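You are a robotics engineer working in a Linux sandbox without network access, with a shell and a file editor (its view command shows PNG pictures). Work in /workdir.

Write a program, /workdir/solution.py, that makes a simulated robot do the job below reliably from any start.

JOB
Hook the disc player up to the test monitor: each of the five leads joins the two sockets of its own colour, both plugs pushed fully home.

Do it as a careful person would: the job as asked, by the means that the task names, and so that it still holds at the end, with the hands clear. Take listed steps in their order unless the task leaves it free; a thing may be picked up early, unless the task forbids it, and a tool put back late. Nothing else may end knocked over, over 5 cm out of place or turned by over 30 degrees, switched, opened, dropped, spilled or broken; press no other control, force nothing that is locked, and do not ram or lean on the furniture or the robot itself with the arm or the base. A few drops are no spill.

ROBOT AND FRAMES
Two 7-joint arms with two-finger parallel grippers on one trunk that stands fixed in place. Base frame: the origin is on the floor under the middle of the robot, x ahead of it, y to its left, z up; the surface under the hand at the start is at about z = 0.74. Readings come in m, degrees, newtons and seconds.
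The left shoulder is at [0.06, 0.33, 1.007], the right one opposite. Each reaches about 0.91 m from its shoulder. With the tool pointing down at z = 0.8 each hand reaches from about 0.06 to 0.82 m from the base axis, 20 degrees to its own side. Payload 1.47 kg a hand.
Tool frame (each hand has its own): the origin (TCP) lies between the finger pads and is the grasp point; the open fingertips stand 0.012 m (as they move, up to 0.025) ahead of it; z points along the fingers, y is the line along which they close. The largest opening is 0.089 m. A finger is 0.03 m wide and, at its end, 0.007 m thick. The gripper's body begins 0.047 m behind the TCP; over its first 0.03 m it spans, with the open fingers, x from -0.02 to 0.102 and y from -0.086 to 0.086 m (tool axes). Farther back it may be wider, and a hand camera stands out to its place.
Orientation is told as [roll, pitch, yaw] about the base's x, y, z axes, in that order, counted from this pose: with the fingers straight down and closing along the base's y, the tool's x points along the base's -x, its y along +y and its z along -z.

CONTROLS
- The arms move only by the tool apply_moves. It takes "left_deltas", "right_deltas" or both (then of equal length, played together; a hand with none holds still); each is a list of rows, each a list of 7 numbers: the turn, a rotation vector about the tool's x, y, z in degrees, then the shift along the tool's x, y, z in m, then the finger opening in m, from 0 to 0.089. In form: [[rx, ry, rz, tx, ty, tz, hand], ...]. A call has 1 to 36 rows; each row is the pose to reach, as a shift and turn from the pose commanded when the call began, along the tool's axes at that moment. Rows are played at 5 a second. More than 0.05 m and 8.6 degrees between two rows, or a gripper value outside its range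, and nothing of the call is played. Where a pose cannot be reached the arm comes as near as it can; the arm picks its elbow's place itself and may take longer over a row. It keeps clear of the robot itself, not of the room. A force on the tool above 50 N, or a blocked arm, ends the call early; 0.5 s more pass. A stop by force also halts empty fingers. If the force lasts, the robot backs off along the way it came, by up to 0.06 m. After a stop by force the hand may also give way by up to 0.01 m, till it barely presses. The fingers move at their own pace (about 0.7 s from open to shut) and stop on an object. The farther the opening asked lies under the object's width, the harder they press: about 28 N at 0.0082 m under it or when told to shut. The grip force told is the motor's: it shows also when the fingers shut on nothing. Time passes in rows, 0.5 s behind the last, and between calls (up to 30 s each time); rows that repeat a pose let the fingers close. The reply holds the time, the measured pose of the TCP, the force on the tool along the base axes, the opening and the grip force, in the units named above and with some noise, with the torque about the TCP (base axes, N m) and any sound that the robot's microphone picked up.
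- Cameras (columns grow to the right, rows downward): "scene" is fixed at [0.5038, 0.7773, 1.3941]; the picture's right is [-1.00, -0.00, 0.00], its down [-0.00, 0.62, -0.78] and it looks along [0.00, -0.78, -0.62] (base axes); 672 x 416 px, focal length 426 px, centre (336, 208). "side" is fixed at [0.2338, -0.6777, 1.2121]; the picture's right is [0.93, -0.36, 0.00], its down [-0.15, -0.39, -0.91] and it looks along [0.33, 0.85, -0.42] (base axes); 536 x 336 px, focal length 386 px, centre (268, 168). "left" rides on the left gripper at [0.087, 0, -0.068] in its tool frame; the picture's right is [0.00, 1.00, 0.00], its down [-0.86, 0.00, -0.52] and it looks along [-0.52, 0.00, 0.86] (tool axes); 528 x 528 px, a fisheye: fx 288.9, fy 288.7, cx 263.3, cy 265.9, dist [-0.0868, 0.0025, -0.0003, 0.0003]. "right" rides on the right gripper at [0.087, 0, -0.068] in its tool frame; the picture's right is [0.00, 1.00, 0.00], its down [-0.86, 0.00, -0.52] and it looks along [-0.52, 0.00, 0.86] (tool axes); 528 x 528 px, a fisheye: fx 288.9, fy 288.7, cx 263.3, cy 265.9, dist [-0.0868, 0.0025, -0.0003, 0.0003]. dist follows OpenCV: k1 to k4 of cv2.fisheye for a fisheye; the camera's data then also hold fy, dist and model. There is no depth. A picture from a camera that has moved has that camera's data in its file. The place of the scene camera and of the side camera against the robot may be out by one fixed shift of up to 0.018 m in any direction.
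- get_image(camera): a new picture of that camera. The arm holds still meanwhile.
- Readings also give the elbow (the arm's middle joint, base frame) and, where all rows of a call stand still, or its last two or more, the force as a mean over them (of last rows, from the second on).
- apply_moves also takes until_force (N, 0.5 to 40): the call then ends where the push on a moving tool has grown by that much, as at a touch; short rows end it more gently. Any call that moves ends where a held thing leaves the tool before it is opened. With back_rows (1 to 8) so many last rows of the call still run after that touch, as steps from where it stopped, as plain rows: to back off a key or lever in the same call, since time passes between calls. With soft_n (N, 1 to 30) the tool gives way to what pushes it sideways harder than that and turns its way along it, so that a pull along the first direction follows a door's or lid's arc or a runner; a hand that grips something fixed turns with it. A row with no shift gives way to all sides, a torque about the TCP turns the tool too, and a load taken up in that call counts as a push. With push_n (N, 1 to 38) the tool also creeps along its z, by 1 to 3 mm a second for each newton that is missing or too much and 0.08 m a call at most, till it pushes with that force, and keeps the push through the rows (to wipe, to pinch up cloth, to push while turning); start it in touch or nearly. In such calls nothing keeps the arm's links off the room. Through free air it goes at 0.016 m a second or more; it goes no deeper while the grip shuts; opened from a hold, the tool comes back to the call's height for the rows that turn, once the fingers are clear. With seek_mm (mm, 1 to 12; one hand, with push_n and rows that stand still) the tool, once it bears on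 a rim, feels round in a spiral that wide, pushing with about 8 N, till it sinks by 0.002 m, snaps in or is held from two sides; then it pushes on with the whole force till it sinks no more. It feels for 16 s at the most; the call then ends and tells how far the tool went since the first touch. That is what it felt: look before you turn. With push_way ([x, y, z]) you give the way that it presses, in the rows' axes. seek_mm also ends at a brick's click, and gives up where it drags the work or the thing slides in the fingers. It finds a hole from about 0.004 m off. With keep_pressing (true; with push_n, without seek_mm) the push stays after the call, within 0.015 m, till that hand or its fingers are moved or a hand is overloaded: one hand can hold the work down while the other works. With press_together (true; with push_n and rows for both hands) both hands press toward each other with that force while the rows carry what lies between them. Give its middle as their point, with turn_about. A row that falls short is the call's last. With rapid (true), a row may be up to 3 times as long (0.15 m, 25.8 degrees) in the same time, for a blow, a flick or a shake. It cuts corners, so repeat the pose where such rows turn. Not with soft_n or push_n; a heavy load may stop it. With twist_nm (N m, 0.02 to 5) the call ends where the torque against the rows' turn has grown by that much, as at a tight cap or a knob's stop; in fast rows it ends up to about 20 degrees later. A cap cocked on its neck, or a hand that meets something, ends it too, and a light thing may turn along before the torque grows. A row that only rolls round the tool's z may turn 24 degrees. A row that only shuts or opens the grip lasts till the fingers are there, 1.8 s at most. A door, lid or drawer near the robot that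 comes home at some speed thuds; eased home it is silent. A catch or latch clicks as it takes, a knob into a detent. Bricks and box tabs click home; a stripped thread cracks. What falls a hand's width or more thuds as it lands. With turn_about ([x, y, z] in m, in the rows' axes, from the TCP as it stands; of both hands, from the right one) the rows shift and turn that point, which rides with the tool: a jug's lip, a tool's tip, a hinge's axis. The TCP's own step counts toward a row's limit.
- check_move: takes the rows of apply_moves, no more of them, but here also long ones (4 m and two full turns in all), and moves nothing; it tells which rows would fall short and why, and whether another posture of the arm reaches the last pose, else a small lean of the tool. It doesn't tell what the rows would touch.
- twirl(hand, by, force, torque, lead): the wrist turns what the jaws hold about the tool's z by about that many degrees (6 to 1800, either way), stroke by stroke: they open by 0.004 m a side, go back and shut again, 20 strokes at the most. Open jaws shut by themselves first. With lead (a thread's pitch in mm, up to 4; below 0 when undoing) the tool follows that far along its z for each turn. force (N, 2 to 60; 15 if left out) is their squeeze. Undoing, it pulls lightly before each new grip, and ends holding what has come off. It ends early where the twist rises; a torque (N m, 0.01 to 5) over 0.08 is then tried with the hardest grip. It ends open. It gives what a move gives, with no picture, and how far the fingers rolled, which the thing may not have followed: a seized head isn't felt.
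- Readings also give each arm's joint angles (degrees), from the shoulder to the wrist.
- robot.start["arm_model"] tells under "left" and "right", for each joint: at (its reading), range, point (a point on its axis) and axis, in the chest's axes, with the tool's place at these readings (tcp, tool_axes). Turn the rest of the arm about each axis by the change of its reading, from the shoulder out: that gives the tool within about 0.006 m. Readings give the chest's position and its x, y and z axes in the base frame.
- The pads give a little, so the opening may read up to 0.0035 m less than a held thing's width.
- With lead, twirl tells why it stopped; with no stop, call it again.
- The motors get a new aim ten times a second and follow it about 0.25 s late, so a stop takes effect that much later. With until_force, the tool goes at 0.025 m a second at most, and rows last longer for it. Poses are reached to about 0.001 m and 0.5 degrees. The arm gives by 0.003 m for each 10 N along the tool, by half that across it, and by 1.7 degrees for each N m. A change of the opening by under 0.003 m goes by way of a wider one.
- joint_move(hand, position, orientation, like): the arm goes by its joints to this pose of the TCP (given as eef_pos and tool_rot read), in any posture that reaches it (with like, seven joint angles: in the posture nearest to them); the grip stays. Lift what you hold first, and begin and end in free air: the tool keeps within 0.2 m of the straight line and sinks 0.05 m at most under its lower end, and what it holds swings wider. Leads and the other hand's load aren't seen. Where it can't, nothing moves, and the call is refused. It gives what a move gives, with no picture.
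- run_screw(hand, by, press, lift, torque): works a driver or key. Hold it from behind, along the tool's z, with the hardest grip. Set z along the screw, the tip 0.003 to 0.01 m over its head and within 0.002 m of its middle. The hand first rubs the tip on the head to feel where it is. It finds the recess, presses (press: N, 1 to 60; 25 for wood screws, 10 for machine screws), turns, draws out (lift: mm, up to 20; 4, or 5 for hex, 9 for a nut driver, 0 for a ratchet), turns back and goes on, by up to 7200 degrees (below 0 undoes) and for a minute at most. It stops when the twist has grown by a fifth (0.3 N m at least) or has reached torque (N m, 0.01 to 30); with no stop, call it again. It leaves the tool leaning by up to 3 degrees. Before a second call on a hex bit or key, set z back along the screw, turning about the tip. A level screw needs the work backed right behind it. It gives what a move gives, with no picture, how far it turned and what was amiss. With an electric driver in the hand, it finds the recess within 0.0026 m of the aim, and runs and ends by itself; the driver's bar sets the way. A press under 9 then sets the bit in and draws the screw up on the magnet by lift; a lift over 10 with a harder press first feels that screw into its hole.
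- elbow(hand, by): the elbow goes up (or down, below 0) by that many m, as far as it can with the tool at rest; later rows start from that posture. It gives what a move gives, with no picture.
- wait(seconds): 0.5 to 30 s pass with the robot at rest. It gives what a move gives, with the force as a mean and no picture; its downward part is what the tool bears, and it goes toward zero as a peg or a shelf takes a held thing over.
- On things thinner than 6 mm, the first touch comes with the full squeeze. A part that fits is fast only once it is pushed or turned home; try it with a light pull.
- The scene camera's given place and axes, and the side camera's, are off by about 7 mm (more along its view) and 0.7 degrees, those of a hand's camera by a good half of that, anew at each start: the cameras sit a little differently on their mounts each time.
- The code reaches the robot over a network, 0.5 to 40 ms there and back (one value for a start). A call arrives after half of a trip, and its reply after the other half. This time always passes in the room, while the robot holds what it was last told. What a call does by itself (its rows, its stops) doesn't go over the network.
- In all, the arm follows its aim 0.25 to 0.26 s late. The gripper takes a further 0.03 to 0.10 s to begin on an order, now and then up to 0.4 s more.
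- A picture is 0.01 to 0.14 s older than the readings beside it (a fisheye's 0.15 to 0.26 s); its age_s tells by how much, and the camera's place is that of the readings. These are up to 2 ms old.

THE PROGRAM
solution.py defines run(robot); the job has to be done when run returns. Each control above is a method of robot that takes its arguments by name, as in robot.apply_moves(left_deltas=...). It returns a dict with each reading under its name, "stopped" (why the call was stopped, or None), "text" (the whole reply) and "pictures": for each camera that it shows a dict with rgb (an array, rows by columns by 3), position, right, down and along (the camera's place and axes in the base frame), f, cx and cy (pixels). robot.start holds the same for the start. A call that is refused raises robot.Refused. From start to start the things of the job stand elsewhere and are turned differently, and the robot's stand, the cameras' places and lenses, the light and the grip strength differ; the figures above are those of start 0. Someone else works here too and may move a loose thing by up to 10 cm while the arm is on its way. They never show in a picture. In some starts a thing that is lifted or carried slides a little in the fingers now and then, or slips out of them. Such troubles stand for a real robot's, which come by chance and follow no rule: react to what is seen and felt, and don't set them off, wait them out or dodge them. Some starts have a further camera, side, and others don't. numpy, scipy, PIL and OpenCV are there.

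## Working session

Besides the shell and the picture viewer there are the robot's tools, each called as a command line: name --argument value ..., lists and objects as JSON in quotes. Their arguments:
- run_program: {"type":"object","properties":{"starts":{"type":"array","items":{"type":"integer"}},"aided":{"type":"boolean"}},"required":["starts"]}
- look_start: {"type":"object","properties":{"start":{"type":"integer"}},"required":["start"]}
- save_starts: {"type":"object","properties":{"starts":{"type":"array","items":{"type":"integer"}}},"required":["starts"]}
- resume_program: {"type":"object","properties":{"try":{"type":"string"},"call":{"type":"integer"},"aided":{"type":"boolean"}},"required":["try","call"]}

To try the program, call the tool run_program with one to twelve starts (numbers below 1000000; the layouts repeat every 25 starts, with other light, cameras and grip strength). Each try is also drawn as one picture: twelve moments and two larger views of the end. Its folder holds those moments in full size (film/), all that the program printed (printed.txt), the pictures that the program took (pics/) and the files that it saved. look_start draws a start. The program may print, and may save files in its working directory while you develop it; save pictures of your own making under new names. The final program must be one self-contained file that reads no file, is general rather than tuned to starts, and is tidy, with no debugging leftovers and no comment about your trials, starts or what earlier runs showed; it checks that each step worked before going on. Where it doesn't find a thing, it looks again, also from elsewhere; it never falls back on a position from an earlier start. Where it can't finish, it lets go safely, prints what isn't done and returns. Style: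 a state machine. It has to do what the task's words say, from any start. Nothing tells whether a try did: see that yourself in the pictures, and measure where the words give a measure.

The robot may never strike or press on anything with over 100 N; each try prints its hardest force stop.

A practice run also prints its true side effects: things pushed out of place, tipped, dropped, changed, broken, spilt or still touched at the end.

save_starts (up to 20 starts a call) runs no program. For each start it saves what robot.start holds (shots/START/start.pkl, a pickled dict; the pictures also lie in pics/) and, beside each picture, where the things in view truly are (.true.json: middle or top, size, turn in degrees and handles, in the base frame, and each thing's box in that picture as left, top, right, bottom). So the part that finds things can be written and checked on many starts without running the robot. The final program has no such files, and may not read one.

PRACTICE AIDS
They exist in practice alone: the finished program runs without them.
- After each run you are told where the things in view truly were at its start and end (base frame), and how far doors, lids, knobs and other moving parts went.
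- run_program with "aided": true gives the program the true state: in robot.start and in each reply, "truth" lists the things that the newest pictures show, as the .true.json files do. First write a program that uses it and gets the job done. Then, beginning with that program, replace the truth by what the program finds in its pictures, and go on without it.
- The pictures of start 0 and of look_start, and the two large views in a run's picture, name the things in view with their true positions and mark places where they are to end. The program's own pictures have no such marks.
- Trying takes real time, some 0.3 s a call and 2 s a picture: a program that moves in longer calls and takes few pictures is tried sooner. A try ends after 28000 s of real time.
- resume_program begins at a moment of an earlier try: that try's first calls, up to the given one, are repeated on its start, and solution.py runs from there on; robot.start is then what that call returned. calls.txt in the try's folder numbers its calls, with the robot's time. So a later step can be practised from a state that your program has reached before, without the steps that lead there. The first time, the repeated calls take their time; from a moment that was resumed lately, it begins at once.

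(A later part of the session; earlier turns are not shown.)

```bash
cd /workdir && sed -n 175,208p src/b_vision.py; cat src/c_rig.py src/d_plan.py
```

```text
    rims = unit.sockets[:, None] + shifts[:, :, None, None]
    inside = view.project(rims + (DISC_RADIUS - 0.002) * spokes[::3])
    outside = view.project(rims + (DISC_RADIUS + 0.002) * spokes[::3])
    level = np.log(view.value + 10)
    step = np.clip(view.sample_pixels(level, inside) - view.sample_pixels(level, outside), -0.7, 0.7)
    fit = (step * view.sample_pixels(usable, inside) * view.sample_pixels(usable, outside)).sum((2, 3))
    shift = shifts[np.unravel_index(ndimage.gaussian_filter(fit, 1.0).argmax(), fit.shape)]

    radii = DISC_RADIUS + np.linspace(0.0035, -0.0035, 29)
    lines = unit.sockets[:, None, None] + shift + spokes[:, None] * radii[:, None]
    points, good = edges(view, view.value, lines)
    good &= view.sample(usable, lines).min(-1) > 0.99
    return view.camera_rays(view.project(points[good])), np.nonzero(good)[0]


def rim_errors(view, unit, rays, owners):
    """By how much the rays miss the rims, on the unit's panel."""
    rays = rays @ view.axes.T
    hits = view.at + rays * ((unit.centre - view.at) @ unit.inward / (rays @ unit.inward))[:, None]
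    return np.linalg.norm(hits - unit.sockets[owners], axis=1) - DISC_RADIUS


def track_unit(view, unit, slack=0.008, ignore=None):
    """Bring the unit's place up to date from one picture.  False if it isn't where it was."""
    trial = Unit(unit.centre, unit.yaw, unit.colours, unit.has_screen, unit.plugged)
    start = np.r_[unit.centre[:2], unit.yaw]

    def errors(guess):
        trial.centre, trial.yaw = np.r_[guess[:2], unit.centre[2]], guess[2]
        return np.r_[rim_errors(view, trial, rays, owners) / 0.0003, (guess - start) / [0.01, 0.01, 1.0]]

    for reach in (slack, 0.002):
        rays, owners = rim_rays(view, trial, reach, ignore)
        if len(owners) < 25:
# ---------------------------------------------------------------- arms

class Rig:
    """The two arms and their cameras, with the newest readings."""
    MOST_ROWS = 36
    ELBOW_HEIGHT = 1.18
    EASY_JOINTS = (-75, 60, 100, 118, -54, 100, -135)  # of either arm: the elbow out, each joint far from its ends

    def __init__(self, robot):
        self.robot, self.reading = robot, robot.start
        self.snapped = False  # whether a plug was heard to snap home since this was last cleared
        self.mount = {hand: np.zeros(6) for hand in HANDS}
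        self.asked = {hand: min(self.opening(hand), WIDE_OPEN) for hand in HANDS}

    def pose(self, hand):
        turn = Rotation.from_euler("xyz", self.reading[f"{hand}_tool_rot"], degrees=True)
        return Pose.from_axes(self.reading[f"{hand}_eef_pos"], turn.as_matrix() @ TOOL_DOWN, 85 * SIDE[hand])

    def opening(self, hand):
        return float(self.reading[f"{hand}_width"])

    def force(self, hand):
        return np.array(self.reading.get(f"{hand}_mean force", self.reading[f"{hand}_force"]), float)

    def is_at(self, hand, pose):
        now = self.pose(hand)
        return norm(now.at - pose.at) < 0.006 and norm(now.angles - pose.angles) < 2.5

    def look(self, hand):
        picture = self.robot.get_image(camera=hand)["pictures"][hand]
        return View(picture, self.pose(hand), self.opening(hand), self.mount[hand])

    def play(self, paths, **options):
        """Run each hand through its poses, a row for each.  False if the robot stopped on the way."""
        for first in range(0, max(map(len, paths.values())), self.MOST_ROWS):
            rows = {}
            for hand, poses in paths.items():
                if first and not self.is_at(hand, poses[first - 1]):
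                    return False
                now = self.pose(hand)
                rows[f"{hand}_deltas"] = [
                    [*Rotation.from_matrix(now.axes.T @ pose.axes).as_rotvec(degrees=True).tolist(),
                     *now.to_tool(pose.at).tolist(), self.asked[hand]]
                    for pose in poses[first:first + self.MOST_ROWS]]
            self.reading = self.robot.apply_moves(**rows, **options)
            self.snapped |= any(line.startswith("heard") and "snap" in line
                                for line in self.reading["text"].splitlines())
            if self.reading["stopped"]:
                return False
        return True

    def move_both(self, ways, step=0.045, hold=0, **options):
        """Take each hand through its waypoints in straight lines, then stand for some rows."""
        paths = {}
        for hand, waypoints in ways.items():
            poses = [self.pose(hand)]
            for goal in waypoints:
                start = poses[-1]
                count = int(np.ceil(max(norm(goal.at - start.at) / step, norm(goal.angles - start.angles) / 7.5, 1)))
                poses += [start.toward(goal, (k + 1) / count) for k in range(count)]
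            paths[hand] = poses[1:]
        length = max(map(len, paths.values())) + hold
        return self.play({hand: poses + poses[-1:] * (length - len(poses)) for hand, poses in paths.items()}, **options)

    def move(self, hand, *waypoints, **options):
        return self.move_both({hand: waypoints}, **options)

    def shift(self, hand, by, **options):
        return self.move(hand, self.pose(hand).shifted(by), **options)

    def aim(self, hand, point, place, **options):
        """Shift the tool so that a point in its frame comes to a place."""
        return self.move(hand, self.pose(hand).placed(point, place), **options)

    def take_posture(self, hand, at):
        """Go by the joints to this place, fingers down, in the easy posture.  False if the arm doesn't get there."""
        with suppress(self.robot.Refused):
            self.reading = self.robot.joint_move(hand=hand, position=at, orientation=[0, 0, 0],
                                                 like=list(self.EASY_JOINTS))
        return self.is_at(hand, Pose(np.array(at)))

    def ease_arm(self, hand):
        """Lower an elbow that has crept up, which would bring the joints to their ends."""
        excess = self.reading[f"{hand}_elbow"][2] - self.ELBOW_HEIGHT
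        if excess > 0.04:
            self.reading = self.robot.elbow(hand=hand, by=-excess)

    def grip(self, hand, opening):
        self.asked[hand] = opening
        self.play({hand: [self.pose(hand)] * 3})


# ---------------------------------------------------------------- planning

SHOULDER = np.array([0.06, 0.33, 1.007])
TOOL_LENGTH = 0.2467
ARM_REACH = 0.695
YAW_RANGE = (-22, 185)  # of the left hand; the right one's is its mirror image
POSTURES = ((0, 0), (0, 10), (8, 10), (12, 15), (15, 20), (20, 22))  # lean and roll, to reach farther

GRIP_SETBACK = 0.005  # the fingers' middle behind the plug's
PIN_SETBACK = -0.031  # the same, where the fingers hold nothing but the pin
DEEP, SHALLOW = 0.0012, 0.0046  # fingertips over the bench: down to it, or clear of a cable on it
# Ways to take a plug by its body, the best first: opening, and a roll to keep the knuckles off a unit.
GRIPS = ((0.025, 0), (0.021, 0), (0.018, 0), (0.018, 14), (0.018, -14))
PIN_OPENING = 0.009
STIFF_LENGTH = 0.09  # pinched this near, the cable carries its plug along in any direction


class Hold(Enum):
    """What the fingers take a lead by."""
    BODY = "the plug's body"
    PIN = "the plug's pin"
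    COVERED = "the plug's body, pushing aside the cables over it"
    CABLE = "the cable"
    BUNDLE = "the cable, where the least of other leads lies beside it"


PINCH_OPENINGS = {Hold.CABLE: 0.016, Hold.BUNDLE: 0.009}


@dataclass
class End:
    """A loose end of a lead, the hand that is to plug it in, and its plug if that is in sight."""
    colour: str
    hand: str
    at: np.ndarray
    plug: Plug = None


@dataclass
class Step:
    """One piece of work: a plug goes into a unit, or a plug or a spot of its cable goes to another place."""
    colour: str
    hand: str
    at: np.ndarray
    yaw: float
    unit: Unit = None
    lean: float = 0.0
    roll: float = 0.0
    to: Pose = None
    hold: Hold = Hold.BODY
    under_unit: bool = False  # the lead runs under the other hand's unit
    taken_at: Pose = None
    tries: int = 0


def tool_yaw(hand, yaw):
    return wrap(yaw, 85 * SIDE[hand])


def reachable(hand, pose, spare=0.0):
    flange = pose.at - TOOL_LENGTH * pose.axes[:, 2]
    return (norm(flange - SHOULDER * [1, SIDE[hand], 1]) <= ARM_REACH + spare
            and YAW_RANGE[0] <= SIDE[hand] * pose.yaw <= YAW_RANGE[1])


def posture_for(hand, unit, colour):
    """The least lean and roll with which the hand reaches this socket."""
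    seat = unit.seat(colour)
    toward = np.sign(seat[1] - SHOULDER[1] * SIDE[hand])
    for lean, roll in POSTURES:
        pose = Pose(seat, 0.0, lean, roll * toward)
        if reachable(hand, pose.shifted(-0.02 * pose.axes[:, 2])):
            break
    return lean, roll * toward


def grip_pose(hand, at, yaw, bench, lean=0.0, height=DEEP, roll=0.0):
    """The pose with the fingertips on both sides of this place, at a height over the bench."""
    pose = Pose(np.zeros(3), tool_yaw(hand, yaw), lean, roll)
    return pose.placed(FINGERTIPS, np.r_[at[:2], bench + height + FINGER_HALF_WIDTH * np.sin(np.radians(lean))])


def plug_pose(hand, plug, bench, lean=0.0, height=DEEP, roll=0.0, hold=Hold.BODY):
    """The pose in which the hand takes this plug, or lays it down."""
    setback = PIN_SETBACK if hold is Hold.PIN else GRIP_SETBACK
    return grip_pose(hand, plug.at - setback * plug.axis, plug.yaw, bench, lean, height, roll)


def clears_units(pose, opening, units, margin=0.004):
    """Whether fingers, gripper body and camera keep off the units."""
    half = opening / 2
    fingers = [[x, sign * (half + y), z] for y, z in ((0.007, FINGER_TIP), (0.013, 0.01), (0.018, -0.015),
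                                                      (0.021, -0.022), (0.025, -0.033), (0.034, -0.041))
               for x in (-FINGER_HALF_WIDTH, 0, FINGER_HALF_WIDTH) for sign in (1, -1)]
    body = [[x, y, z] for x, y in ((-0.03, -0.086), (-0.03, 0), (-0.03, 0.086), (0.03, -0.086), (0.03, 0.086),
                                   (0.06, -0.04), (0.06, 0.04), (0.105, -0.02), (0.105, 0.02))
            for z in (-0.047, -0.1, -0.16)]
    points = pose.to_base(fingers + body)
    return all(unit.distance(points).min() > margin for unit in units)


def finger_zones(inner, outer, along):
    """The strips on both sides of a plug or a cable that the fingers sweep as they come down and shut."""
    across = np.arange(inner * 1000, outer * 1000 + 0.1, 1.5)
    return patch(along, np.r_[across, -across])


def possible_grips(plug, hand, units, bench, lean, hold=Hold.BODY):
    """The grips that the units and the arm's reach allow, each an opening and a pose."""
    for opening, roll in [(PIN_OPENING, 0)] if hold is Hold.PIN else GRIPS:
        pose = plug_pose(hand, plug, bench, lean, DEEP if hold is Hold.PIN else SHALLOW, roll, hold)
        if not (lean and roll) and reachable(hand, pose, 0.015) and clears_units(pose, opening, units):
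            yield opening, pose


def choose_grip(chart, plug, hand, units, lean, hold, margins):
    """The opening and the pose with which this plug can be taken among the other leads, or None."""
    aside = np.abs((chart.points - plug.at) @ heading(plug.yaw + 90)) > 0.013
    others = chart.others(plug.colour) | (chart.mask[plug.colour] & aside)
    thick = chart.distance_to(chart.distance_to(~others) > 0.0042) < 0.0065
    overhead = chart.overhead & (hold is not Hold.COVERED)
    grips = list(possible_grips(plug, hand, units, chart.bench, lean, hold))

    def cover(image, points, at):
        return chart.sample(image, laid_out(points, at, plug.yaw)).mean()

    if hold is Hold.BODY and cover(others, patch(range(-18, 7, 2), (-3, 0, 3)), plug.at) > 0.08:
        return None
    for margin, obstacles, (opening, pose) in product(margins, (others, thick), grips):
        inner = 0.0 if hold is Hold.PIN else 0.008
        zones = finger_zones(inner, opening / 2 + FINGER_THICKNESS + margin, range(-16, 17, 2))
        if cover((others if pose.roll else obstacles) | overhead, zones, pose.to_base(FINGERTIPS)) < 0.01:
            return opening, pose
    return None


def cable_spots(chart, colour, near):
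    """Places on a cable, each with the cable's yaw there, the nearest to a place first."""
    mask = chart.lead(colour, near)
    cells = chart.points[mask & (chart.distance_to(chart.distance_to(~mask) > 0.0042) > 0.016)]
    spots, left = [], np.ones(len(cells), bool)
    for i in np.argsort(np.linalg.norm(cells - near, axis=1)):
        if left[i]:
            apart = np.linalg.norm(cells - cells[i], axis=1)
            left &= apart > 0.008
            piece = cells[apart < 0.014]
            _, spread, axes = np.linalg.svd(piece - piece.mean(0), full_matrices=False)
            if len(piece) > 30 and np.ptp(piece @ axes[0]) > 0.022 and spread[1] < 0.35 * spread[0]:
                spots.append((piece.mean(0), yaw_of(axes[0] * np.sign(axes[0] @ (near - cells[i])))))
    return spots


def pinch_spots(chart, colour, near, hold):
    """Where a cable lies clear of the others, the nearest first.  In a bundle: any spot, the least crowded first."""
    margin, overhead = (0.002, chart.overhead) if hold is Hold.CABLE else (0.0, False)
    zones = finger_zones(0.0, PINCH_OPENINGS[hold] / 2 + FINGER_THICKNESS + margin, range(-17, 18, 2))
    obstacles = chart.others(colour) | overhead

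    def crowding(spot):
        return chart.sample(obstacles, laid_out(zones, *spot)).mean()

    spots = cable_spots(chart, colour, near)
    if hold is Hold.CABLE:
        return [spot for spot in spots if crowding(spot) < 0.01]
    return sorted(spots, key=lambda spot: crowding(spot) + 0.5 * norm(spot[0] - near))


def can_pinch(hand, at, yaw, bench, units, hold):
    """Whether the hand gets down to this spot, past the units and the plugs in them."""
    pose = grip_pose(hand, at, yaw, bench)
    seated = [unit.seat(colour) + station * unit.inward
              for unit in units for colour in unit.plugged for station in (-0.025, -0.012, 0.0)]
    room = np.array([FINGER_HALF_WIDTH, PINCH_OPENINGS[hold] / 2 + 0.016]) + PLUG_RADIUS
    return (reachable(hand, pose, 0.015) and clears_units(pose, PINCH_OPENINGS[hold], units)
            and not any((np.abs(pose.to_tool(point)[:2]) < room).all() for point in seated))


def resting_place(chart, end, units):
    """A free place near an end of a lead, and a yaw, in which its plug is easy to take."""
    colour, hand = end.colour, end.hand
    seats = [unit.seat(colour) for unit in units if colour in unit.plugged]
    cable = chart.points[chart.lead(colour, end.at)]
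    far_end = seats[0] if seats else cable[np.argmax(np.linalg.norm(cable - end.at, axis=1))]
    span = (0.25, 0.41) if seats else (min(norm(end.at - far_end), 0.42) - 0.04, 1.0)
    root = far_end - [0.1, 0, 0] if seats else cable.mean(0)
    stays = chart.mask[colour] & (np.linalg.norm(chart.points - end.at, axis=-1) > 0.18)
    room = np.minimum(chart.distance_to(chart.others(colour) | chart.overhead | stays | ~chart.seen),
                      chart.distance_to(chart.bulky) - 0.01)
    best = None
    for at in chart.points[::10, ::10].reshape(-1, 3):
        if not (0.03 < norm(at - end.at) < 0.25 and at[0] > 0.33 and span[0] < norm(at - far_end) < span[1]):
            continue
        yaw = SIDE[hand] * np.clip(SIDE[hand] * tool_yaw(hand, yaw_of(at - root)), 25, 140)
        if min(unit.distance(at) for unit in units) < 0.06 or not reachable(hand, Pose(at, yaw)):
            continue
        free = chart.sample(room, laid_out(patch((-30, -15, 0, 15, 30), (0,)), at, yaw)).min()
        worth = min(free, 0.03) - 0.08 * norm(at - end.at)
        if best is None or worth > best[0]:
            best = worth, Plug(colour, np.r_[at[:2], chart.bench + PLUG_RADIUS], float(yaw))


class Planner:
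    """Chooses the next step from the map of the bench."""
    MARGINS = (-0.003,)  # the map from afar shows things a little too wide

    def __init__(self, chart, units, plugs, attempts):
        self.chart, self.units, self.attempts = chart, units, attempts
        self.ends = [end for colour in plugs for end in self.loose_ends(colour, plugs[colour])]

    def next_step(self):
        """First free what the units corner, then plug in what covers nothing, then see to the rest."""
        ends = sorted((end for end in self.ends if not any(map(self.caught, self.partners(end)))), key=self.rank)

        def hindered():
            return (end for end in ends if not self.plug_in(end))

        choices = chain((self.free(end) for end in ends if self.cornered(end)),
                        (self.plug_in(end) for end in ends if not self.would_cover(end)),
                        (self.free(end) for end in hindered()),
                        (self.relay(other, Hold.BODY) for end in hindered() for other in self.neighbours(end)),
                        (self.drag(end, Hold.BUNDLE) for end in hindered() if self.at_panel(end)),
                        (self.plug_in(end) for end in sorted(ends, key=self.would_cover)),
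                        (self.drag(end, Hold.BUNDLE) for end in ends))
        return next(filter(None, choices), None)

    def cable(self, colour, near=None):
        return self.chart.points[self.chart.lead(colour, near)]

    def loose_ends(self, colour, plugs):
        """The ends of a lead that aren't plugged in, each given to the hand on its side."""
        hands = [hand for hand in HANDS if colour not in self.units[hand].plugged]
        plugs, cable = sorted(plugs, key=lambda plug: -plug.at[1]), self.cable(colour)
        if not len(cable):
            return []
        if len(hands) == 2 and len(plugs) == 1:
            plugs.insert(int(plugs[0].at[1] > cable[:, 1].mean()), None)
        return [End(colour, hand, plug.at if plug else cable[np.argmax(SIDE[hand] * cable[:, 1])], plug)
                for hand, plug in zip(hands, plugs + [None, None])]

    def partners(self, end):
        """The other end of this lead, if that is loose too."""
        return [other for other in self.ends if other.colour == end.colour and other is not end]

    def neighbours(self, end):
        """The loose ends that lie right beside this one."""
        return [other for other in self.ends if other is not end and norm(other.at - end.at) < 0.035]

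    def rank(self, end):
        """A begun lead comes first, then the one nearest to the units, at the end that drags the other less."""
        spans = [norm(self.units[end.hand].seat(end.colour) - other.at) for other in self.partners(end)]
        return len(spans), -self.cable(end.colour)[:, 0].mean(), spans

    def would_cover(self, end):
        """How many loose plugs this end's cable would lie over, once plugged in.  One near the unit counts more."""
        unit, count = self.units[end.hand], 0
        for other in self.ends:
            ahead, aside, _ = (other.at - unit.socket(end.colour)) @ unit.frame.T
            if other.hand == end.hand and other is not end and ahead > -0.24:
                count += (SIDE[end.hand] * aside < 0.045 + 0.3 * min(ahead + 0.1, 0)) * (5 if ahead > -0.11 else 1)
        return count

    def caught(self, end):
        """Whether the lead may be caught behind a foot: it goes under the unit, and ends beside it or won't come."""
        unit = self.units[end.hand]
        return ((end.plug is None or (end.at - unit.centre) @ unit.inward > 0
                 or self.attempts_at(end.colour, end.at) >= 2)
                and unit.distance(self.cable(end.colour, end.at)).min() < 0.006)

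    def at_panel(self, end):
        """Whether this end lies where each plug that goes into the unit would shut it in further."""
        return self.units[end.hand].distance(end.at) < 0.06

    def cornered(self, end):
        """Whether a unit, or the arm's reach, keeps the hand from this plug."""
        unit = self.units[end.hand]
        lean, _ = posture_for(end.hand, unit, end.colour)
        return self.caught(end) or (end.plug and not any(
            possible_grips(end.plug, end.hand, self.units.values(), self.chart.bench, lean)))

    def attempts_at(self, colour, place):
        return sum(name == colour and norm(at - place) < 0.02 for name, at in self.attempts)

    def can_take(self, end, hand, lean=0.0, hold=Hold.BODY):
        most_attempts = 2 if hold is Hold.BODY else 4
        return (end.plug and self.attempts_at(end.colour, end.at) < most_attempts and not self.caught(end)
                and choose_grip(self.chart, end.plug, hand, self.units.values(), lean, hold, self.MARGINS))

    def plug_in(self, end):
        unit = self.units[end.hand]
        lean, roll = posture_for(end.hand, unit, end.colour)
        if self.can_take(end, end.hand, lean):
            return Step(end.colour, end.hand, end.at, end.plug.yaw, unit, lean, roll)
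        return None

    def free(self, end):
        """A step that brings this end into the open."""
        if self.caught(end):
            return self.draw_out(end)
        return (self.relay(end, Hold.BODY) or self.fetch(end) or self.relay(end, Hold.PIN)
                or self.relay(end, Hold.COVERED) or self.drag(end, Hold.CABLE))

    def relay(self, end, hold):
        """Have either hand take the plug and lay it at a resting place."""
        hands = [hand for hand in (end.hand, OTHER[end.hand]) if self.can_take(end, hand, hold=hold)]
        rest = hands and resting_place(self.chart, end, self.units.values())
        for hand in hands if rest else []:
            plug = Plug(end.colour, rest.at, rest.yaw if hand == end.hand else 0.0)
            to = plug_pose(hand, plug, self.chart.bench, height=SHALLOW, hold=hold)
            if reachable(hand, to):
                return Step(end.colour, hand, end.at, end.plug.yaw, to=to, hold=hold)
        return None

    def pinches(self, end, hands, hold=Hold.CABLE):
        """Ways to pinch the lead, the nearest to this end first: hand, place, yaw, and whether that faces away."""
        for at, yaw in pinch_spots(self.chart, end.colour, end.at, hold):
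            if not self.attempts_at(end.colour, at) and all(span > 0.16 for span in self.spans(end.colour, at)):
                for hand, turn in product(hands, (0, 180)):
                    if can_pinch(hand, at, yaw + turn, self.chart.bench, self.units.values(), hold):
                        yield hand, at, yaw + turn, turn

    def spans(self, colour, place):
        """How far a place is from the end of this lead that is plugged in, if one is."""
        return [norm(unit.seat(colour) - place) for unit in self.units.values() if colour in unit.plugged]

    def can_lay(self, hand, pose):
        return (reachable(hand, pose) and pose.at[0] > 0.3 and clears_units(pose, 0.02, self.units.values())
                and self.chart.sample(self.chart.distance_to(self.chart.bulky), [pose.at], 1.0)[0] > 0.03)

    def fetch(self, end):
        """Pinch the cable close behind the plug, and lay the plug at a resting place."""
        rest = resting_place(self.chart, end, self.units.values())
        for hand, at, yaw, turn in self.pinches(end, (end.hand, OTHER[end.hand])) if rest else []:
            tail = norm(at - end.at)
            if tail > STIFF_LENGTH:
                break
            to = grip_pose(hand, rest.at - tail * rest.axis, rest.yaw + turn, self.chart.bench)
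            if self.can_lay(hand, to) and abs(to.yaw - tool_yaw(hand, yaw)) < 120:
                return Step(end.colour, hand, at, yaw, to=to, hold=Hold.CABLE)
        return None

    def pull(self, end, hand, at, yaw, lengths, slants):
        """Where a hand that holds the lead at a place can take it: away from this end, and from the units."""
        tail = norm(at - end.at)
        for length, slant in product(lengths, slants):
            way = (at - end.at) * [1, 1, 0] / tail - slant * self.units[end.hand].inward
            place = at + length * way / norm(way)
            to = grip_pose(hand, place, yaw, self.chart.bench)
            if (norm(place - end.at) > tail + 0.04 and self.can_lay(hand, to)
                    and all(span + tail < CABLE_LENGTH for span in self.spans(end.colour, place))):
                return to
        return None

    def drag(self, end, hold):
        """Pinch the cable farther along, and draw this end after it."""
        for hand, at, yaw, _ in self.pinches(end, (end.hand, OTHER[end.hand]), hold):
            to = self.pull(end, hand, at, yaw, (0.14, 0.11, 0.08), (1.15, 0.5, 0.0, -0.4))
            if to:
                return Step(end.colour, hand, at, yaw, to=to, hold=hold)
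        return None

    def draw_out(self, end):
        """Have the far hand draw a caught lead out, once the unit has a plug in it to be tipped up by."""
        hand = OTHER[end.hand]
        if not self.units[end.hand].plugged:
            others = [other for other in self.ends if other.hand == end.hand and other is not end]
            return next(filter(None, map(self.plug_in, sorted(others, key=self.would_cover))), None)
        holds = [(other.at, other.plug.yaw, Hold.BODY) for other in self.partners(end) if self.can_take(other, hand)]
        holds += [(at, yaw, Hold.CABLE) for _, at, yaw, _ in self.pinches(end, [hand])][::-1]
        for at, yaw, hold in holds:
            to = self.pull(end, hand, at, yaw, (0.36, 0.30, 0.24, 0.18), (0.35, 0.7, 1.15))
            if to:
                return Step(end.colour, hand, at, yaw, to=to, hold=hold, under_unit=True)
        return None
```

```bash
cd /workdir && sed -n 1,330p src/e_job.py
```

```text
# ---------------------------------------------------------------- the job

class State(Enum):
    READY_ARMS = "ready_arms"
    FIND_UNITS = "find_units"
    CALIBRATE = "calibrate"
    PLAN = "plan"
    TAKE_PLUG = "take_plug"
    TAKE_CABLE = "take_cable"
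    CARRY = "carry"
    INSERT = "insert"
    RELEASE = "release"
    LAY_DOWN = "lay_down"
    TIP_UNIT = "tip_unit"
    RESEAT = "reseat"
    CHECK = "check"
    DONE = "done"


class Job:
    """Each state is a method that does its piece of work and gives the next state."""
    MOST_STATES = 400
    MOST_STEPS_A_LEAD = 24
    MOST_RESEATS = 3
    SURE_PLUG = 0.75  # the score of a plug that needs no second look
    ENTERED = 0.004  # a pin this deep has found its hole
    HOME_WITHIN = 0.003
    TRAVEL_HEIGHT = 0.10  # of the TCP over the bench
    LIGHT_GRIP = 0.0115
    RELEASE_OPENING = 0.023
    SNAG_FORCE = 5  # N: a carried lead that pulls this hard is caught
    TUG_FORCE = 3  # N: the most for a lead that may well be caught, or pinched together with a plugged one

    # Where a hand may swing round in free air: x, and y to its own side.
    READY_POSTS = ((0.44, 0.30), (0.42, 0.40), (0.48, 0.24))
    # Where the hands look for the units: their y, left and right.
    SEARCH_POSTS = ((0.26, -0.08), (0.38, 0.04), (0.12, -0.22), (0.48, -0.36))
    # Where a hand looks at its unit from, to calibrate: back, outward, up; yaw, lean, roll.
    CALIBRATION_POSTS = ((0.20, 0.0, 0.20, 0, 0, 0), (0.14, 0.01, 0.08, 10, 15, 20), (0.12, 0.0, 0.07, 0, 25, 0),
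                         (0.10, 0.02, 0.06, 40, 0, 0), (0.09, 0.0, 0.04, 0, 0, 0))
    # Where the hands look at the bench from: back and outward from the units' middle, height; yaw.
    LOOKOUTS = ((0.18, 0.25, 0.26, 0), (0.10, 0.36, 0.22, 25), (0.28, 0.17, 0.20, 0))

    def __init__(self, robot):
        self.robot, self.rig = robot, Rig(robot)
        self.units = {}
        self.rig.dev_units = self.units  #DEV
        self.bench = BENCH_GUESS
        self.chart = self.step = None
        self.held_middle = self.held_axis = None  # in the tool's frame
        self.attempts = []  # colour and place of each grip since a plug last went home
        self.phantoms = []  # colour and place of what proved to be no plug
        self.proud = {}  # for a hand and a colour, how far that plug was last seen to stand out
        self.steps_taken = Counter()
        self.reseats = Counter()
        self.rounds = Counter()

    def run(self):
        state = State.READY_ARMS
        for _ in range(self.MOST_STATES):
            if state is State.DONE:
                break
            self.rounds[state] += 1
            log("STATE", state.name)  #DEV
            try:
                state = getattr(self, state.value)()
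            except self.robot.Refused as refusal:
                print(f"A call was refused: {refusal}")
                self.let_go()
                state = State.PLAN if self.chart else State.FIND_UNITS
        self.let_go()
        self.report()

    # ------------------------------------------------------------ helpers

    @property
    def middle(self):
        return np.mean([unit.centre for unit in self.units.values()], axis=0)

    @property
    def open_leads(self):
        return [colour for colour in COLOURS if any(colour not in unit.plugged for unit in self.units.values())]

    def lookout(self, hand, index=0):
        back, outward, height, yaw = self.LOOKOUTS[index]
        at = np.r_[self.middle[:2] + [-back, SIDE[hand] * outward], self.bench + height]
        return Pose(at, SIDE[hand] * yaw)

    def way(self, hand, goal):
        """Waypoints to a pose: up, out from beside the units, across, and in again."""
        now = self.rig.pose(hand)
        height = self.bench + self.TRAVEL_HEIGHT
        front = min((unit.centre[0] for unit in self.units.values()), default=0.7) - 0.03
        ends = [pose.at_height(max(pose.at[2], height)) for pose in (now, goal)]
        gates = [pose.shifted([min(front - pose.at[0], 0), 0, 0]) for pose in ends]
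        points = [now]
        for pose in (ends[0], *gates, ends[1], goal):
            if norm(pose.at - points[-1].at) > 0.004 or norm(pose.angles - points[-1].angles) > 1 or pose is goal:
                points.append(pose)
        return points[1:]

    def travel(self, goals, hold=2):
        """Take empty hands to these poses, and a hand that would be in the way aside."""
        for hand in goals:
            if OTHER[hand] not in goals:
                self.make_room(hand, goals[hand].at[1])
        for _ in range(2):
            if self.rig.move_both({hand: self.way(hand, goal) for hand, goal in goals.items()}, hold=hold):
                break

    def make_room(self, hand, y):
        other = OTHER[hand]
        pose = self.rig.pose(other)
        lacking = 0.3 - SIDE[hand] * (y - pose.at[1])
        if lacking > 0.02 and self.rig.asked[other] > 0:
            self.rig.move(other, *self.way(other, pose.shifted([0, SIDE[other] * lacking, 0])))

    def rise(self, hand, by=0.065, hold=0):
        """Draw the fingers straight back."""
        self.rig.shift(hand, -by * self.rig.pose(hand).axes[:, 2], step=0.02, hold=hold)

    def let_go(self):
        """Put down what the hands hold and take them up, clear of everything."""
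        with suppress(self.robot.Refused):
            for hand in HANDS:
                if self.rig.asked[hand] == 0:
                    pose = self.rig.pose(hand)
                    self.rig.move(hand, pose.at_height(self.bench + FINGER_TIP), step=0.005, until_force=5)
                    self.rig.grip(hand, self.RELEASE_OPENING)
                    self.rise(hand)
            if self.units:
                self.travel({hand: self.lookout(hand) for hand in HANDS})

    def report(self):
        if len(self.units) < 2:
            print("Not done: the player and the monitor were not found.")
            return
        faults = [(colour, "monitor" if unit.has_screen else "player")
                  for colour in COLOURS for hand, unit in self.units.items()
                  if colour not in unit.plugged or self.proud[hand, colour] > self.HOME_WITHIN]
        for colour, name in faults:
            print(f"Not done: the {colour} lead is not home in the {name}.")
        if not faults:
            print("All five leads are home at both ends.")

    def locate(self, view, unit, ignore=None):
        """Find the unit in this picture, also if it has been moved."""
        if track_unit(view, unit, ignore=ignore):
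            return True
        found = search_unit(view, unit.centre, (0.11, 0.11), unit.colours)
        if found:
            found.plugged = unit.plugged
            if track_unit(view, found, ignore=ignore):
                log("unit moved", unit.centre, found.centre)  #DEV
                unit.centre, unit.yaw = found.centre, found.yaw
                return True
        log("unit not located")  #DEV
        return False

    def chart_around(self, view, at, reach=0.13):
        return BenchMap([view], self.units.values(), self.bench, at - reach, at + reach)

    def believable(self, plug):
        """A doubtful plug counts only where a hand can go and look at it, and until that has shown none.

        Where a lead rises to its own socket, its cable looks as thick as a plug.
        """
        units = self.units.values()
        return ((plug.score > self.SURE_PLUG or all(unit.distance(plug.at) > 0.05 for unit in units))
                and not any(norm(unit.seat(plug.colour) - plug.at) < 0.1 for unit in units if plug.colour in unit.plugged)
                and not any(colour == plug.colour and norm(at - plug.at) < 0.02 for colour, at in self.phantoms))

    def holds_plug(self, hand):
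        return 0.0112 < self.rig.opening(hand) < 0.0146

    def holds_cable(self, hand):
        return 0.001 < self.rig.opening(hand) < 0.0095

    def give_up_grip(self):
        """Open the fingers where they are and draw them back."""
        hand = self.step.hand
        if self.rig.asked[hand] == 0:
            self.rig.grip(hand, 0.02)
        self.rise(hand)
        return State.PLAN

    def descend(self, hand, pose):
        """Bring the open fingers down to a pose, or onto a cable just over it.  False if more is in the way."""
        rig, place = self.rig, pose.to_base(FINGERTIPS)
        above = np.r_[place[:2], max(place[2], self.bench + SHALLOW) + 0.001]
        if not (rig.move(hand, pose.shifted(0.04 * UP), step=0.02) and rig.is_at(hand, pose.shifted(0.04 * UP))
                and rig.aim(hand, FINGERTIPS, place + 0.02 * UP, step=0.005, until_force=6)
                and rig.aim(hand, FINGERTIPS, above, step=0.004, until_force=6)):
            return False
        rig.aim(hand, FINGERTIPS, place, step=0.003, hold=2)
        if rig.force(hand)[2] > 3:
            rig.shift(hand, 0.0003 * rig.force(hand)[2] * UP)
        return True

    def pinches_near(self, view, reach):
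        """Ways to pinch the cable within reach of the planned spot, the best first: hold, place and yaw."""
        step = self.step
        chart = self.chart_around(view, step.at, 0.06)
        for hold in PINCH_OPENINGS:
            for at, yaw in pinch_spots(chart, step.colour, step.at, hold):
                yaw = step.yaw + wrap(2 * (yaw - step.yaw)) / 2
                if norm(at - step.at) < reach and can_pinch(step.hand, at, yaw, self.bench, self.units.values(), hold):
                    yield hold, at, yaw

    def seat_in_fingers(self, hand):
        """Press the loosely held plug onto the bench, so that it lies level and deep in the fingers."""
        rig = self.rig
        rig.grip(hand, self.LIGHT_GRIP)
        rig.shift(hand, -0.0075 * UP, step=0.0025, hold=3)
        log("NOTE level %.1f F%.0f" % ((rig.pose(hand).to_base(FINGERTIPS)[2] - self.bench) * 1000, rig.force(hand)[2]))  #DEV
        rig.shift(hand, 0.0003 * max(rig.force(hand)[2] - 3, 0) * UP)

    def note_grip(self, pose, middle):
        """Remember how a plug lies in the fingers."""
        self.held_middle = pose.to_tool(middle) * [1, 0, 1]
        self.held_axis = heading(pose.yaw) @ pose.axes

    @property
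    def pin(self):
        return self.held_middle + PIN_TIP * self.held_axis

    def before_socket(self, gap):
        return self.step.unit.socket(self.step.colour) - gap * self.step.unit.inward

    def facing(self, gap, up=0.0):
        """The pose with the held plug's pin this far before its socket."""
        step = self.step
        pose = Pose(np.zeros(3), tool_yaw(step.hand, step.unit.yaw), step.lean, step.roll)
        return pose.placed(self.pin, self.before_socket(gap) + up * UP)

    def pin_depth(self):
        return (self.rig.pose(self.step.hand).to_base(self.pin) - self.before_socket(0)) @ self.step.unit.inward

    def held_outline(self, view):
        middle, axis = view.tool.to_base(self.held_middle), view.tool.axes @ self.held_axis
        return view.outline(plug_rings(middle, axis, ((-0.03, 0.009), (0.03, 0.009))))

    def shows_held_plug(self, view):
        """Whether the back of the plug shows between the fingers, in its colour."""
        line = view.tool.to_base(self.held_middle + np.outer(np.linspace(-0.03, -0.015, 8), self.held_axis))
        return view.sample(cv2.dilate(view.paint[self.step.colour], np.ones((7, 7))), line).mean() > 0.5

    def enter_hole(self):
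        """Push the pin in twice, too gently to slide the unit, and last feel round for the hole.

        False if it stays out.
        """
        rig, hand, unit = self.rig, self.step.hand, self.step.unit
        for force, feel in ((6, False), (10 if unit.has_screen else 6, False), (5, True)):
            if feel:
                pose = rig.pose(hand)
                rig.play({hand: [pose] * 3}, push_n=7, push_way=(unit.inward @ pose.axes).tolist(), seek_mm=5)
                log("NOTE sought", (rig.pose(hand).to_base(self.pin) - self.before_socket(0)) @ self.step.unit.frame.T * 1000)  #DEV
            if self.pin_depth() < self.ENTERED:
                self.ease_off()
                rig.shift(hand, (PIN_LENGTH - 0.001 - self.pin_depth()) * unit.inward, step=0.001, until_force=force)
            log("pushed", (rig.pose(hand).to_base(self.pin) - self.before_socket(0)) @ self.step.unit.frame.T * 1000)  #DEV
            if self.pin_depth() >= self.ENTERED or not self.holds_plug(hand):
                return self.holds_plug(hand)
        return False

    def push(self, length, bearing):
        """Push the plug on, bearing down on it with at least so many newtons, which keeps the unit from sliding."""
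        hand = self.step.hand
        lacking = np.clip(bearing - self.rig.force(hand)[2], 0, 8)
        self.rig.shift(hand, length * self.step.unit.inward - 0.0003 * lacking * UP, step=0.001)

    def push_home(self, travel, bearing):
        """Push on to the snap and a little more.  False if none comes within this travel, or with a firm push."""
        rig, hand, inward = self.rig, self.step.hand, self.step.unit.inward
        start = rig.pose(hand).at
        for least in (bearing, 7, 7, 9, 9, 9):
            if rig.snapped or (rig.pose(hand).at - start) @ inward > travel or rig.force(hand) @ inward < -22:
                break
            self.push(0.004, least)
        if rig.snapped:
            self.push(0.0025, 0)
        log("home", (rig.pose(hand).at - start) @ inward, rig.force(hand))  #DEV
        return rig.snapped

    def holds_fast(self):
        """Whether the plug withstands a light pull."""
        rig, hand, inward = self.rig, self.step.hand, self.step.unit.inward
        start = rig.pose(hand).at
        for _ in range(8):
            rig.shift(hand, -0.002 * inward, step=0.001)
            log("NOTE no snap", rig.force(hand))  #DEV
            if rig.snapped or rig.force(hand) @ inward > 3:
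                return True
            if (start - rig.pose(hand).at) @ inward > 0.002:
                break
        return False

    def ease_off(self):
        """Take the push off the plug."""
        hand, inward = self.step.hand, self.step.unit.inward
        force = self.rig.force(hand) @ inward
        if force < -2:
            self.rig.shift(hand, 0.00025 * force * inward)

    def back_out(self, then):
        """Take the plug away from the panel."""
        step = self.step
        self.rig.move(step.hand, self.rig.pose(step.hand).shifted(-0.02 * step.unit.inward), self.facing(0.03, 0.05),
                      step=0.02)
        step.tries += 1
        return then if self.holds_plug(step.hand) else self.give_up_grip()

    def bring(self, goal, force):
        """Take what the hand holds to just over a pose on the bench.  False if the lead pulls with that force."""
        hand = self.step.hand
        now = self.rig.pose(hand)
        height = max(now.at[2], self.bench + 0.055)
        return self.rig.move(hand, now.at_height(height), goal.at_height(height), step=0.02, until_force=force)

    def grip_seated(self, hand, colour):
        """Look where the unit stands now, and grip a plug that is in it.  False if that fails."""
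        rig, unit = self.rig, self.units[hand]
        lean, roll = posture_for(hand, unit, colour)
        middle = plug_pose(hand, Plug(colour, np.zeros(3), 0), -PLUG_RADIUS, lean).to_tool(np.zeros(3))

        def over(gap):
            pose = Pose(np.zeros(3), tool_yaw(hand, unit.yaw), lean, roll)
            pose = pose.placed(middle, unit.seat(colour) - max(self.proud[hand, colour], 0) * unit.inward)
            return pose.shifted(-gap * pose.axes[:, 2])
```

```bash
cd /workdir && sed -n 331,625p src/e_job.py
```

```text
        rig.asked[hand] = self.RELEASE_OPENING
        self.travel({hand: over(0.065)})
        if not (self.locate(rig.look(hand), unit) and rig.move(hand, over(0.06), over(0.025), step=0.02)
                and rig.move(hand, over(0), step=0.004, until_force=6)):
            return False
        rig.grip(hand, 0.0)
        return self.holds_plug(hand)

    def inspect(self, view, hand, colours):
        """Note which of these plugs are in the unit, and how far they stand out.  Gives those in doubt."""
        unit = self.units[hand]
        if not self.locate(view, unit):
            return list(colours)
        doubts = []
        for colour in colours:
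            proud = fit_seated_plug(view, unit, colour)
            if socket_is_empty(view, unit, colour):
                unit.plugged.discard(colour)
                self.proud.pop((hand, colour), None)
            elif proud is None:
                doubts.append(colour)
            else:
                unit.plugged.add(colour)
                self.proud[hand, colour] = proud
        return doubts

    def reseat_or(self, state):
        """Go and push a plug again that stands out, if there is one."""
        for (hand, colour), proud in self.proud.items():
            if proud > self.HOME_WITHIN and self.reseats[hand, colour] < self.MOST_RESEATS:
                unit = self.units[hand]
                self.step = Step(colour, hand, unit.seat(colour), unit.yaw, unit)
                return State.RESEAT
        return state

    # ------------------------------------------------------------ states

    def ready_arms(self):
        """Bring each arm, high over the bench, into a posture in which it can turn the hand right round."""
        for hand in HANDS:
            for x, y in self.READY_POSTS:
                if self.rig.take_posture(hand, [x, SIDE[hand] * y, self.bench + 0.34]):
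                    break
        return State.FIND_UNITS

    def find_units(self):
        """Look along the bench until two rows of sockets are found."""
        if self.rounds[State.FIND_UNITS] > 4:
            return State.DONE
        self.units.clear()
        found = []
        for ys in self.SEARCH_POSTS:
            self.travel({hand: Pose(np.array([0.55, y, self.bench + 0.22]), 0, 22) for hand, y in zip(HANDS, ys)})
            for hand, y in zip(HANDS, ys):
                view = self.rig.look(hand)
                for aside in (0.0, 0.13, -0.13):
                    unit = search_unit(view, np.array([0.71, y + aside, self.bench + SOCKET_HEIGHT]), (0.12, 0.08))
                    if unit and all(norm(unit.centre - other.centre) > 0.2 for other in found):
                        found.append(unit)
                    if len(found) == 2:
                        self.units.update(zip(HANDS, sorted(found, key=lambda unit: -unit.centre[1])))
                        return State.CALIBRATE
        return State.FIND_UNITS

    def calibrate(self):
        """Fit each hand camera's mount on its unit's sockets, and tell the monitor by its dark top."""
        views = {hand: [] for hand in HANDS}
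        for back, outward, up, yaw, lean, roll in self.CALIBRATION_POSTS:
            self.rig.move_both({hand: [Pose(unit.centre + [-back, SIDE[hand] * outward, up], SIDE[hand] * yaw, lean,
                                            SIDE[hand] * roll)] for hand, unit in self.units.items()}, hold=2)
            for hand in HANDS:
                views[hand].append(self.rig.look(hand))
        if not all(fit_mount(views[hand], unit) is not None and read_row(views[hand], unit)
                   for hand, unit in self.units.items()):
            return State.FIND_UNITS
        height = self.middle[2]
        mounts = {hand: fit_mount(views[hand], unit, height) for hand, unit in self.units.items()}
        if any(mount is None for mount in mounts.values()):
            return State.FIND_UNITS
        self.rig.mount, self.bench = mounts, height - SOCKET_HEIGHT

        def brightness(hand):
            unit, view = self.units[hand], views[hand][0]
            top = laid_out(patch(range(45, 80, 10), range(-40, 41, 10)), unit.centre + CASE[2][1] * UP, unit.yaw)
            return np.median(view.sample(view.tones[2], top))

        self.units[min(HANDS, key=brightness)].has_screen = True
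        log("units", [(u.centre.round(4), round(u.yaw, 1), u.has_screen) for u in self.units.values()])  #DEV
        return State.PLAN

    def plan(self):
        """Map the bench, from more places if a plug is missing, and choose the next step."""
        colours = [colour for colour in self.open_leads if self.steps_taken[colour] < self.MOST_STEPS_A_LEAD]
        if not colours:
            return State.CHECK
        views = []
        self.rig.asked = dict.fromkeys(HANDS, WIDE_OPEN)
        for index in range(len(self.LOOKOUTS)):
            self.travel({hand: self.lookout(hand, index) for hand in HANDS})
            for hand in HANDS:
                if index == 0:
                    self.rig.ease_arm(hand)
                views.append(self.rig.look(hand))
                if index == 0 and len(self.units[hand].plugged) < 2:  # more plugs hide the sockets from here
                    self.locate(views[-1], self.units[hand])
            self.chart = BenchMap(views, self.units.values(), self.bench,
                                  self.middle - [0.45, 0.56, 0], self.middle + [0.14, 0.56, 0])
            plugs, missing = {}, 0
            for colour in colours:
                count = sum(colour not in unit.plugged for unit in self.units.values())
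                plugs[colour] = list(filter(self.believable, self.chart.find_plugs(colour)))[:count]
                missing += count - sum(plug.score > self.SURE_PLUG for plug in plugs[colour])
            log("plugs", [(c[0], p.at[:2].round(3).tolist(), p.yaw, round(p.score, 2)) for c in plugs for p in plugs[c]], "missing", missing)  #DEV
            if not missing:
                break
        self.step = Planner(self.chart, self.units, plugs, self.attempts).next_step()
        if self.step is None:
            return State.CHECK
        log("STEP", self.step.colour, self.step.hand, self.step.at, self.step.yaw, self.step.lean, self.step.roll, "" if self.step.hold is Hold.BODY else "cable" + self.step.hold.name, self.step.to and ("Plug array", self.step.to.at[:2].round(3).tolist(), round(self.step.to.yaw), "score"))  #DEV
        self.attempts.append((self.step.colour, self.step.at))
        self.steps_taken[self.step.colour] += 1
        return State.TAKE_CABLE if self.step.hold in PINCH_OPENINGS else State.TAKE_PLUG

    def take_plug(self):
        """Look at the plug from close by, come down round it and grip it."""
        step, rig, hand = self.step, self.rig, self.step.hand
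        self.make_room(hand, step.unit.seat(step.colour)[1] if step.unit else step.to.at[1])
        rig.asked[hand] = 0.025
        for _ in range(3):
            self.travel({hand: grip_pose(hand, step.at, step.yaw, self.bench, step.lean).shifted(0.065 * UP)})
            view = rig.look(hand)
            chart = self.chart_around(view, step.at)
            plugs = chart.find_plugs(step.colour)
            if not plugs:
                log("NOTE phantom")  #DEV
                self.phantoms.append((step.colour, step.at))
                return State.PLAN
            plug = refine_plug(view, min(plugs, key=lambda plug: norm(plug.at - step.at)))
            log("refined", plug.at, plug.yaw, plug.score, "by", plug.at - step.at)  #DEV
            in_place = norm(plug.at - step.at) < 0.015 and abs(wrap(plug.yaw - step.yaw)) < 15
            step.at, step.yaw = plug.at, plug.yaw
            grip = choose_grip(chart, plug, hand, self.units.values(), step.lean, step.hold, (0.002, -0.001))
            if in_place or grip is None:
                break
        if grip is None:
            self.attempts.append((step.colour, step.at))
            return self.give_up_grip()
        rig.asked[hand], pose = grip
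        log("room", (grip[0], float(round(pose.to_base(FINGERTIPS)[2] - self.bench, 4)), float(pose.roll)))  #DEV
        if not self.descend(hand, pose):
            return self.give_up_grip()
        if step.hold is not Hold.PIN:
            self.seat_in_fingers(hand)
        rig.grip(hand, 0.0)
        if not (self.holds_cable(hand) if step.hold is Hold.PIN else self.holds_plug(hand)):
            return self.give_up_grip()
        step.taken_at = rig.pose(hand)
        self.note_grip(step.taken_at, plug.at)
        return State.CARRY if step.unit else State.LAY_DOWN

    def take_cable(self):
        """Look at the planned spot of the cable from straight along it, and pinch it."""
        step, rig, hand = self.step, self.rig, self.step.hand
        self.make_room(hand, step.to.at[1])
        rig.asked[hand] = PINCH_OPENINGS[Hold.CABLE]
        for reach in (0.025, 0.012):
            over = grip_pose(hand, step.at, step.yaw, self.bench).shifted(0.065 * UP)
            self.travel({hand: over})
            pinch = next(self.pinches_near(rig.look(hand), reach), None)
            if pinch is None:
                return self.give_up_grip()
            step.hold, step.at, step.yaw = pinch
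            rig.asked[hand] = PINCH_OPENINGS[step.hold]
            log("NOTE spot %s %.1f" % (step.hold.name, over.to_tool(step.at)[1] * 1000))  #DEV
            if abs(over.to_tool(step.at)[1]) < rig.asked[hand] / 2:  # farther aside, a raised cable shows out of place
                break
        if not self.descend(hand, grip_pose(hand, step.at, step.yaw, self.bench, height=0.0)):
            return self.give_up_grip()
        rig.grip(hand, 0.0)
        return State.LAY_DOWN if self.holds_cable(hand) else self.give_up_grip()

    def lay_down(self):
        """Put the held plug or cable on the planned place, or back where it was taken."""
        step, rig, hand = self.step, self.rig, self.step.hand
        goal = step.to or step.taken_at
        arrived = self.bring(goal, self.TUG_FORCE if step.under_unit or step.hold is Hold.BUNDLE else self.SNAG_FORCE)
        if self.holds_plug(hand) or self.holds_cable(hand):
            if not arrived and step.under_unit:
                return State.TIP_UNIT
            rig.move(hand, rig.pose(hand).at_height(goal.at[2]), step=0.005, until_force=4)
        return self.give_up_grip()

    def tip_unit(self):
        """Tip a unit's front up by a plug that is in it, while the other hand draws the caught lead out."""
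        step, rig, hand = self.step, self.rig, OTHER[self.step.hand]
        unit = self.units[hand]
        slack = (step.at - step.to.at) * [1, 1, 0]
        slack *= 0.015 / norm(slack)
        rig.shift(step.hand, slack)
        if self.grip_seated(hand, min(unit.plugged, key=lambda colour: norm(unit.socket(colour) - unit.centre))):
            seat = rig.pose(hand)
            for lift, inward in ((0.034, 0.009), (0.046, 0.014)):  # round the rear feet
                rig.move(hand, seat.shifted(lift * UP + inward * unit.inward), step=0.002, hold=2)
                log("NOTE lifted", rig.force(hand))  #DEV
                rig.look(hand); rig.look(step.hand)  #DEV
                if self.bring(step.to, self.TUG_FORCE):
                    break
                rig.shift(step.hand, slack)
            rig.move(hand, seat.shifted(0.012 * UP + 0.003 * unit.inward), step=0.002)
            rig.move(hand, seat, step=0.001)
        rig.grip(hand, self.RELEASE_OPENING)
        self.rise(hand)
        step.to, step.under_unit = rig.pose(step.hand).at_height(step.to.at[2]), False
        return State.LAY_DOWN

    def carry(self):
        """Bring the plug over its socket, and look where the unit stands now."""
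        step, rig, hand = self.step, self.rig, self.step.hand
        now = rig.pose(hand)
        lifted = now.shifted(0.05 * UP - 0.012 * heading(now.yaw))
        way = [] if step.tries else [now.shifted(0.015 * UP), lifted, self.facing(0.07, 0.06)]
        for gap, up in ((0.015, 0.07), (0.0, 0.10), (0.022, 0.055), (0.015, 0.07)):
            arrived = rig.move(hand, *way, self.facing(gap, up), step=0.025, hold=2, until_force=self.SNAG_FORCE)
            if not self.holds_plug(hand):
                return self.give_up_grip()
            view, before, way = rig.look(hand), step.unit.centre, []
            if not arrived or not self.shows_held_plug(view):
                break
            if self.locate(view, step.unit, self.held_outline(view)) and norm(step.unit.centre - before) < 0.01:
                log("unit", step.unit.centre, step.unit.yaw, "by", step.unit.centre - before)  #DEV
                return State.INSERT
        return State.LAY_DOWN

    def insert(self):
        """Line the pin up with the hole, feel it go in, and push until the plug snaps home.

        A plug that misses lies askew in the fingers, so it is laid on a free place to be taken anew.
        """
        step, rig, hand = self.step, self.rig, self.step.hand
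        rig.snapped = False
        rig.move(hand, self.facing(0.018, 0.025), step=0.02)
        if not (rig.move(hand, self.facing(0.014), step=0.005, until_force=8) and rig.is_at(hand, self.facing(0.014))):
            return self.back_out(State.LAY_DOWN if step.tries else State.CARRY)
        for gap in (0.0105, 0.007):
            rig.aim(hand, self.pin, self.before_socket(gap), step=0.004)
        log("aimed", (rig.pose(hand).to_base(self.pin) - self.before_socket(0)) @ self.step.unit.frame.T * 1000)  #DEV
        if self.enter_hole() and (self.push_home(PIN_LENGTH + 0.004 - self.pin_depth(), 0) or self.holds_fast()):
            return State.RELEASE
        rest = resting_place(self.chart, End(step.colour, hand, step.at), self.units.values())
        step.to = rest and plug_pose(hand, rest, self.bench, step.lean)
        return self.back_out(State.LAY_DOWN)

    def release(self):
        """Let go, and see whether the plug sits home.  One that wasn't heard to snap gets another push."""
        step, rig, hand = self.step, self.rig, self.step.hand
        self.ease_off()
        rig.grip(hand, self.RELEASE_OPENING)
        self.rise(hand, hold=2)
        step.unit.plugged.add(step.colour)
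        self.attempts.clear()
        self.proud[hand, step.colour] = 0.0
        self.inspect(rig.look(hand), hand, [step.colour])
        if step.colour in step.unit.plugged and not (rig.snapped or self.reseats[hand, step.colour]):
            return State.RESEAT
        return self.reseat_or(State.PLAN)

    def reseat(self):
        """Grip a plug that stands out of its socket, and push it home."""
        hand, colour = self.step.hand, self.step.colour
        self.reseats[hand, colour] += 1
        self.rig.snapped = False
        if self.grip_seated(hand, colour):
            self.push_home(max(self.proud[hand, colour], 0) + 0.005, 5)
        return State.RELEASE

    def check(self):
        """Look at every plug in its socket, from a second place where the first leaves a doubt."""
        before = self.open_leads
        doubts = dict.fromkeys(HANDS, COLOURS)
        self.rig.asked = dict.fromkeys(HANDS, WIDE_OPEN)
        for back, up in ((0.03, 0.085), (0.06, 0.11)):
            self.travel({hand: Pose(unit.centre - back * unit.inward + up * UP) for hand, unit in self.units.items()})
            doubts = {hand: colours and self.inspect(self.rig.look(hand), hand, colours)
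                      for hand, colours in doubts.items()}
            if not any(doubts.values()):
                break
        self.attempts.clear()
        self.phantoms.clear()
        again = self.open_leads != before or (self.open_leads and self.rounds[State.CHECK] < 4)
        return self.reseat_or(State.PLAN if again else State.DONE)


def run(robot):
    Job(robot).run()
```

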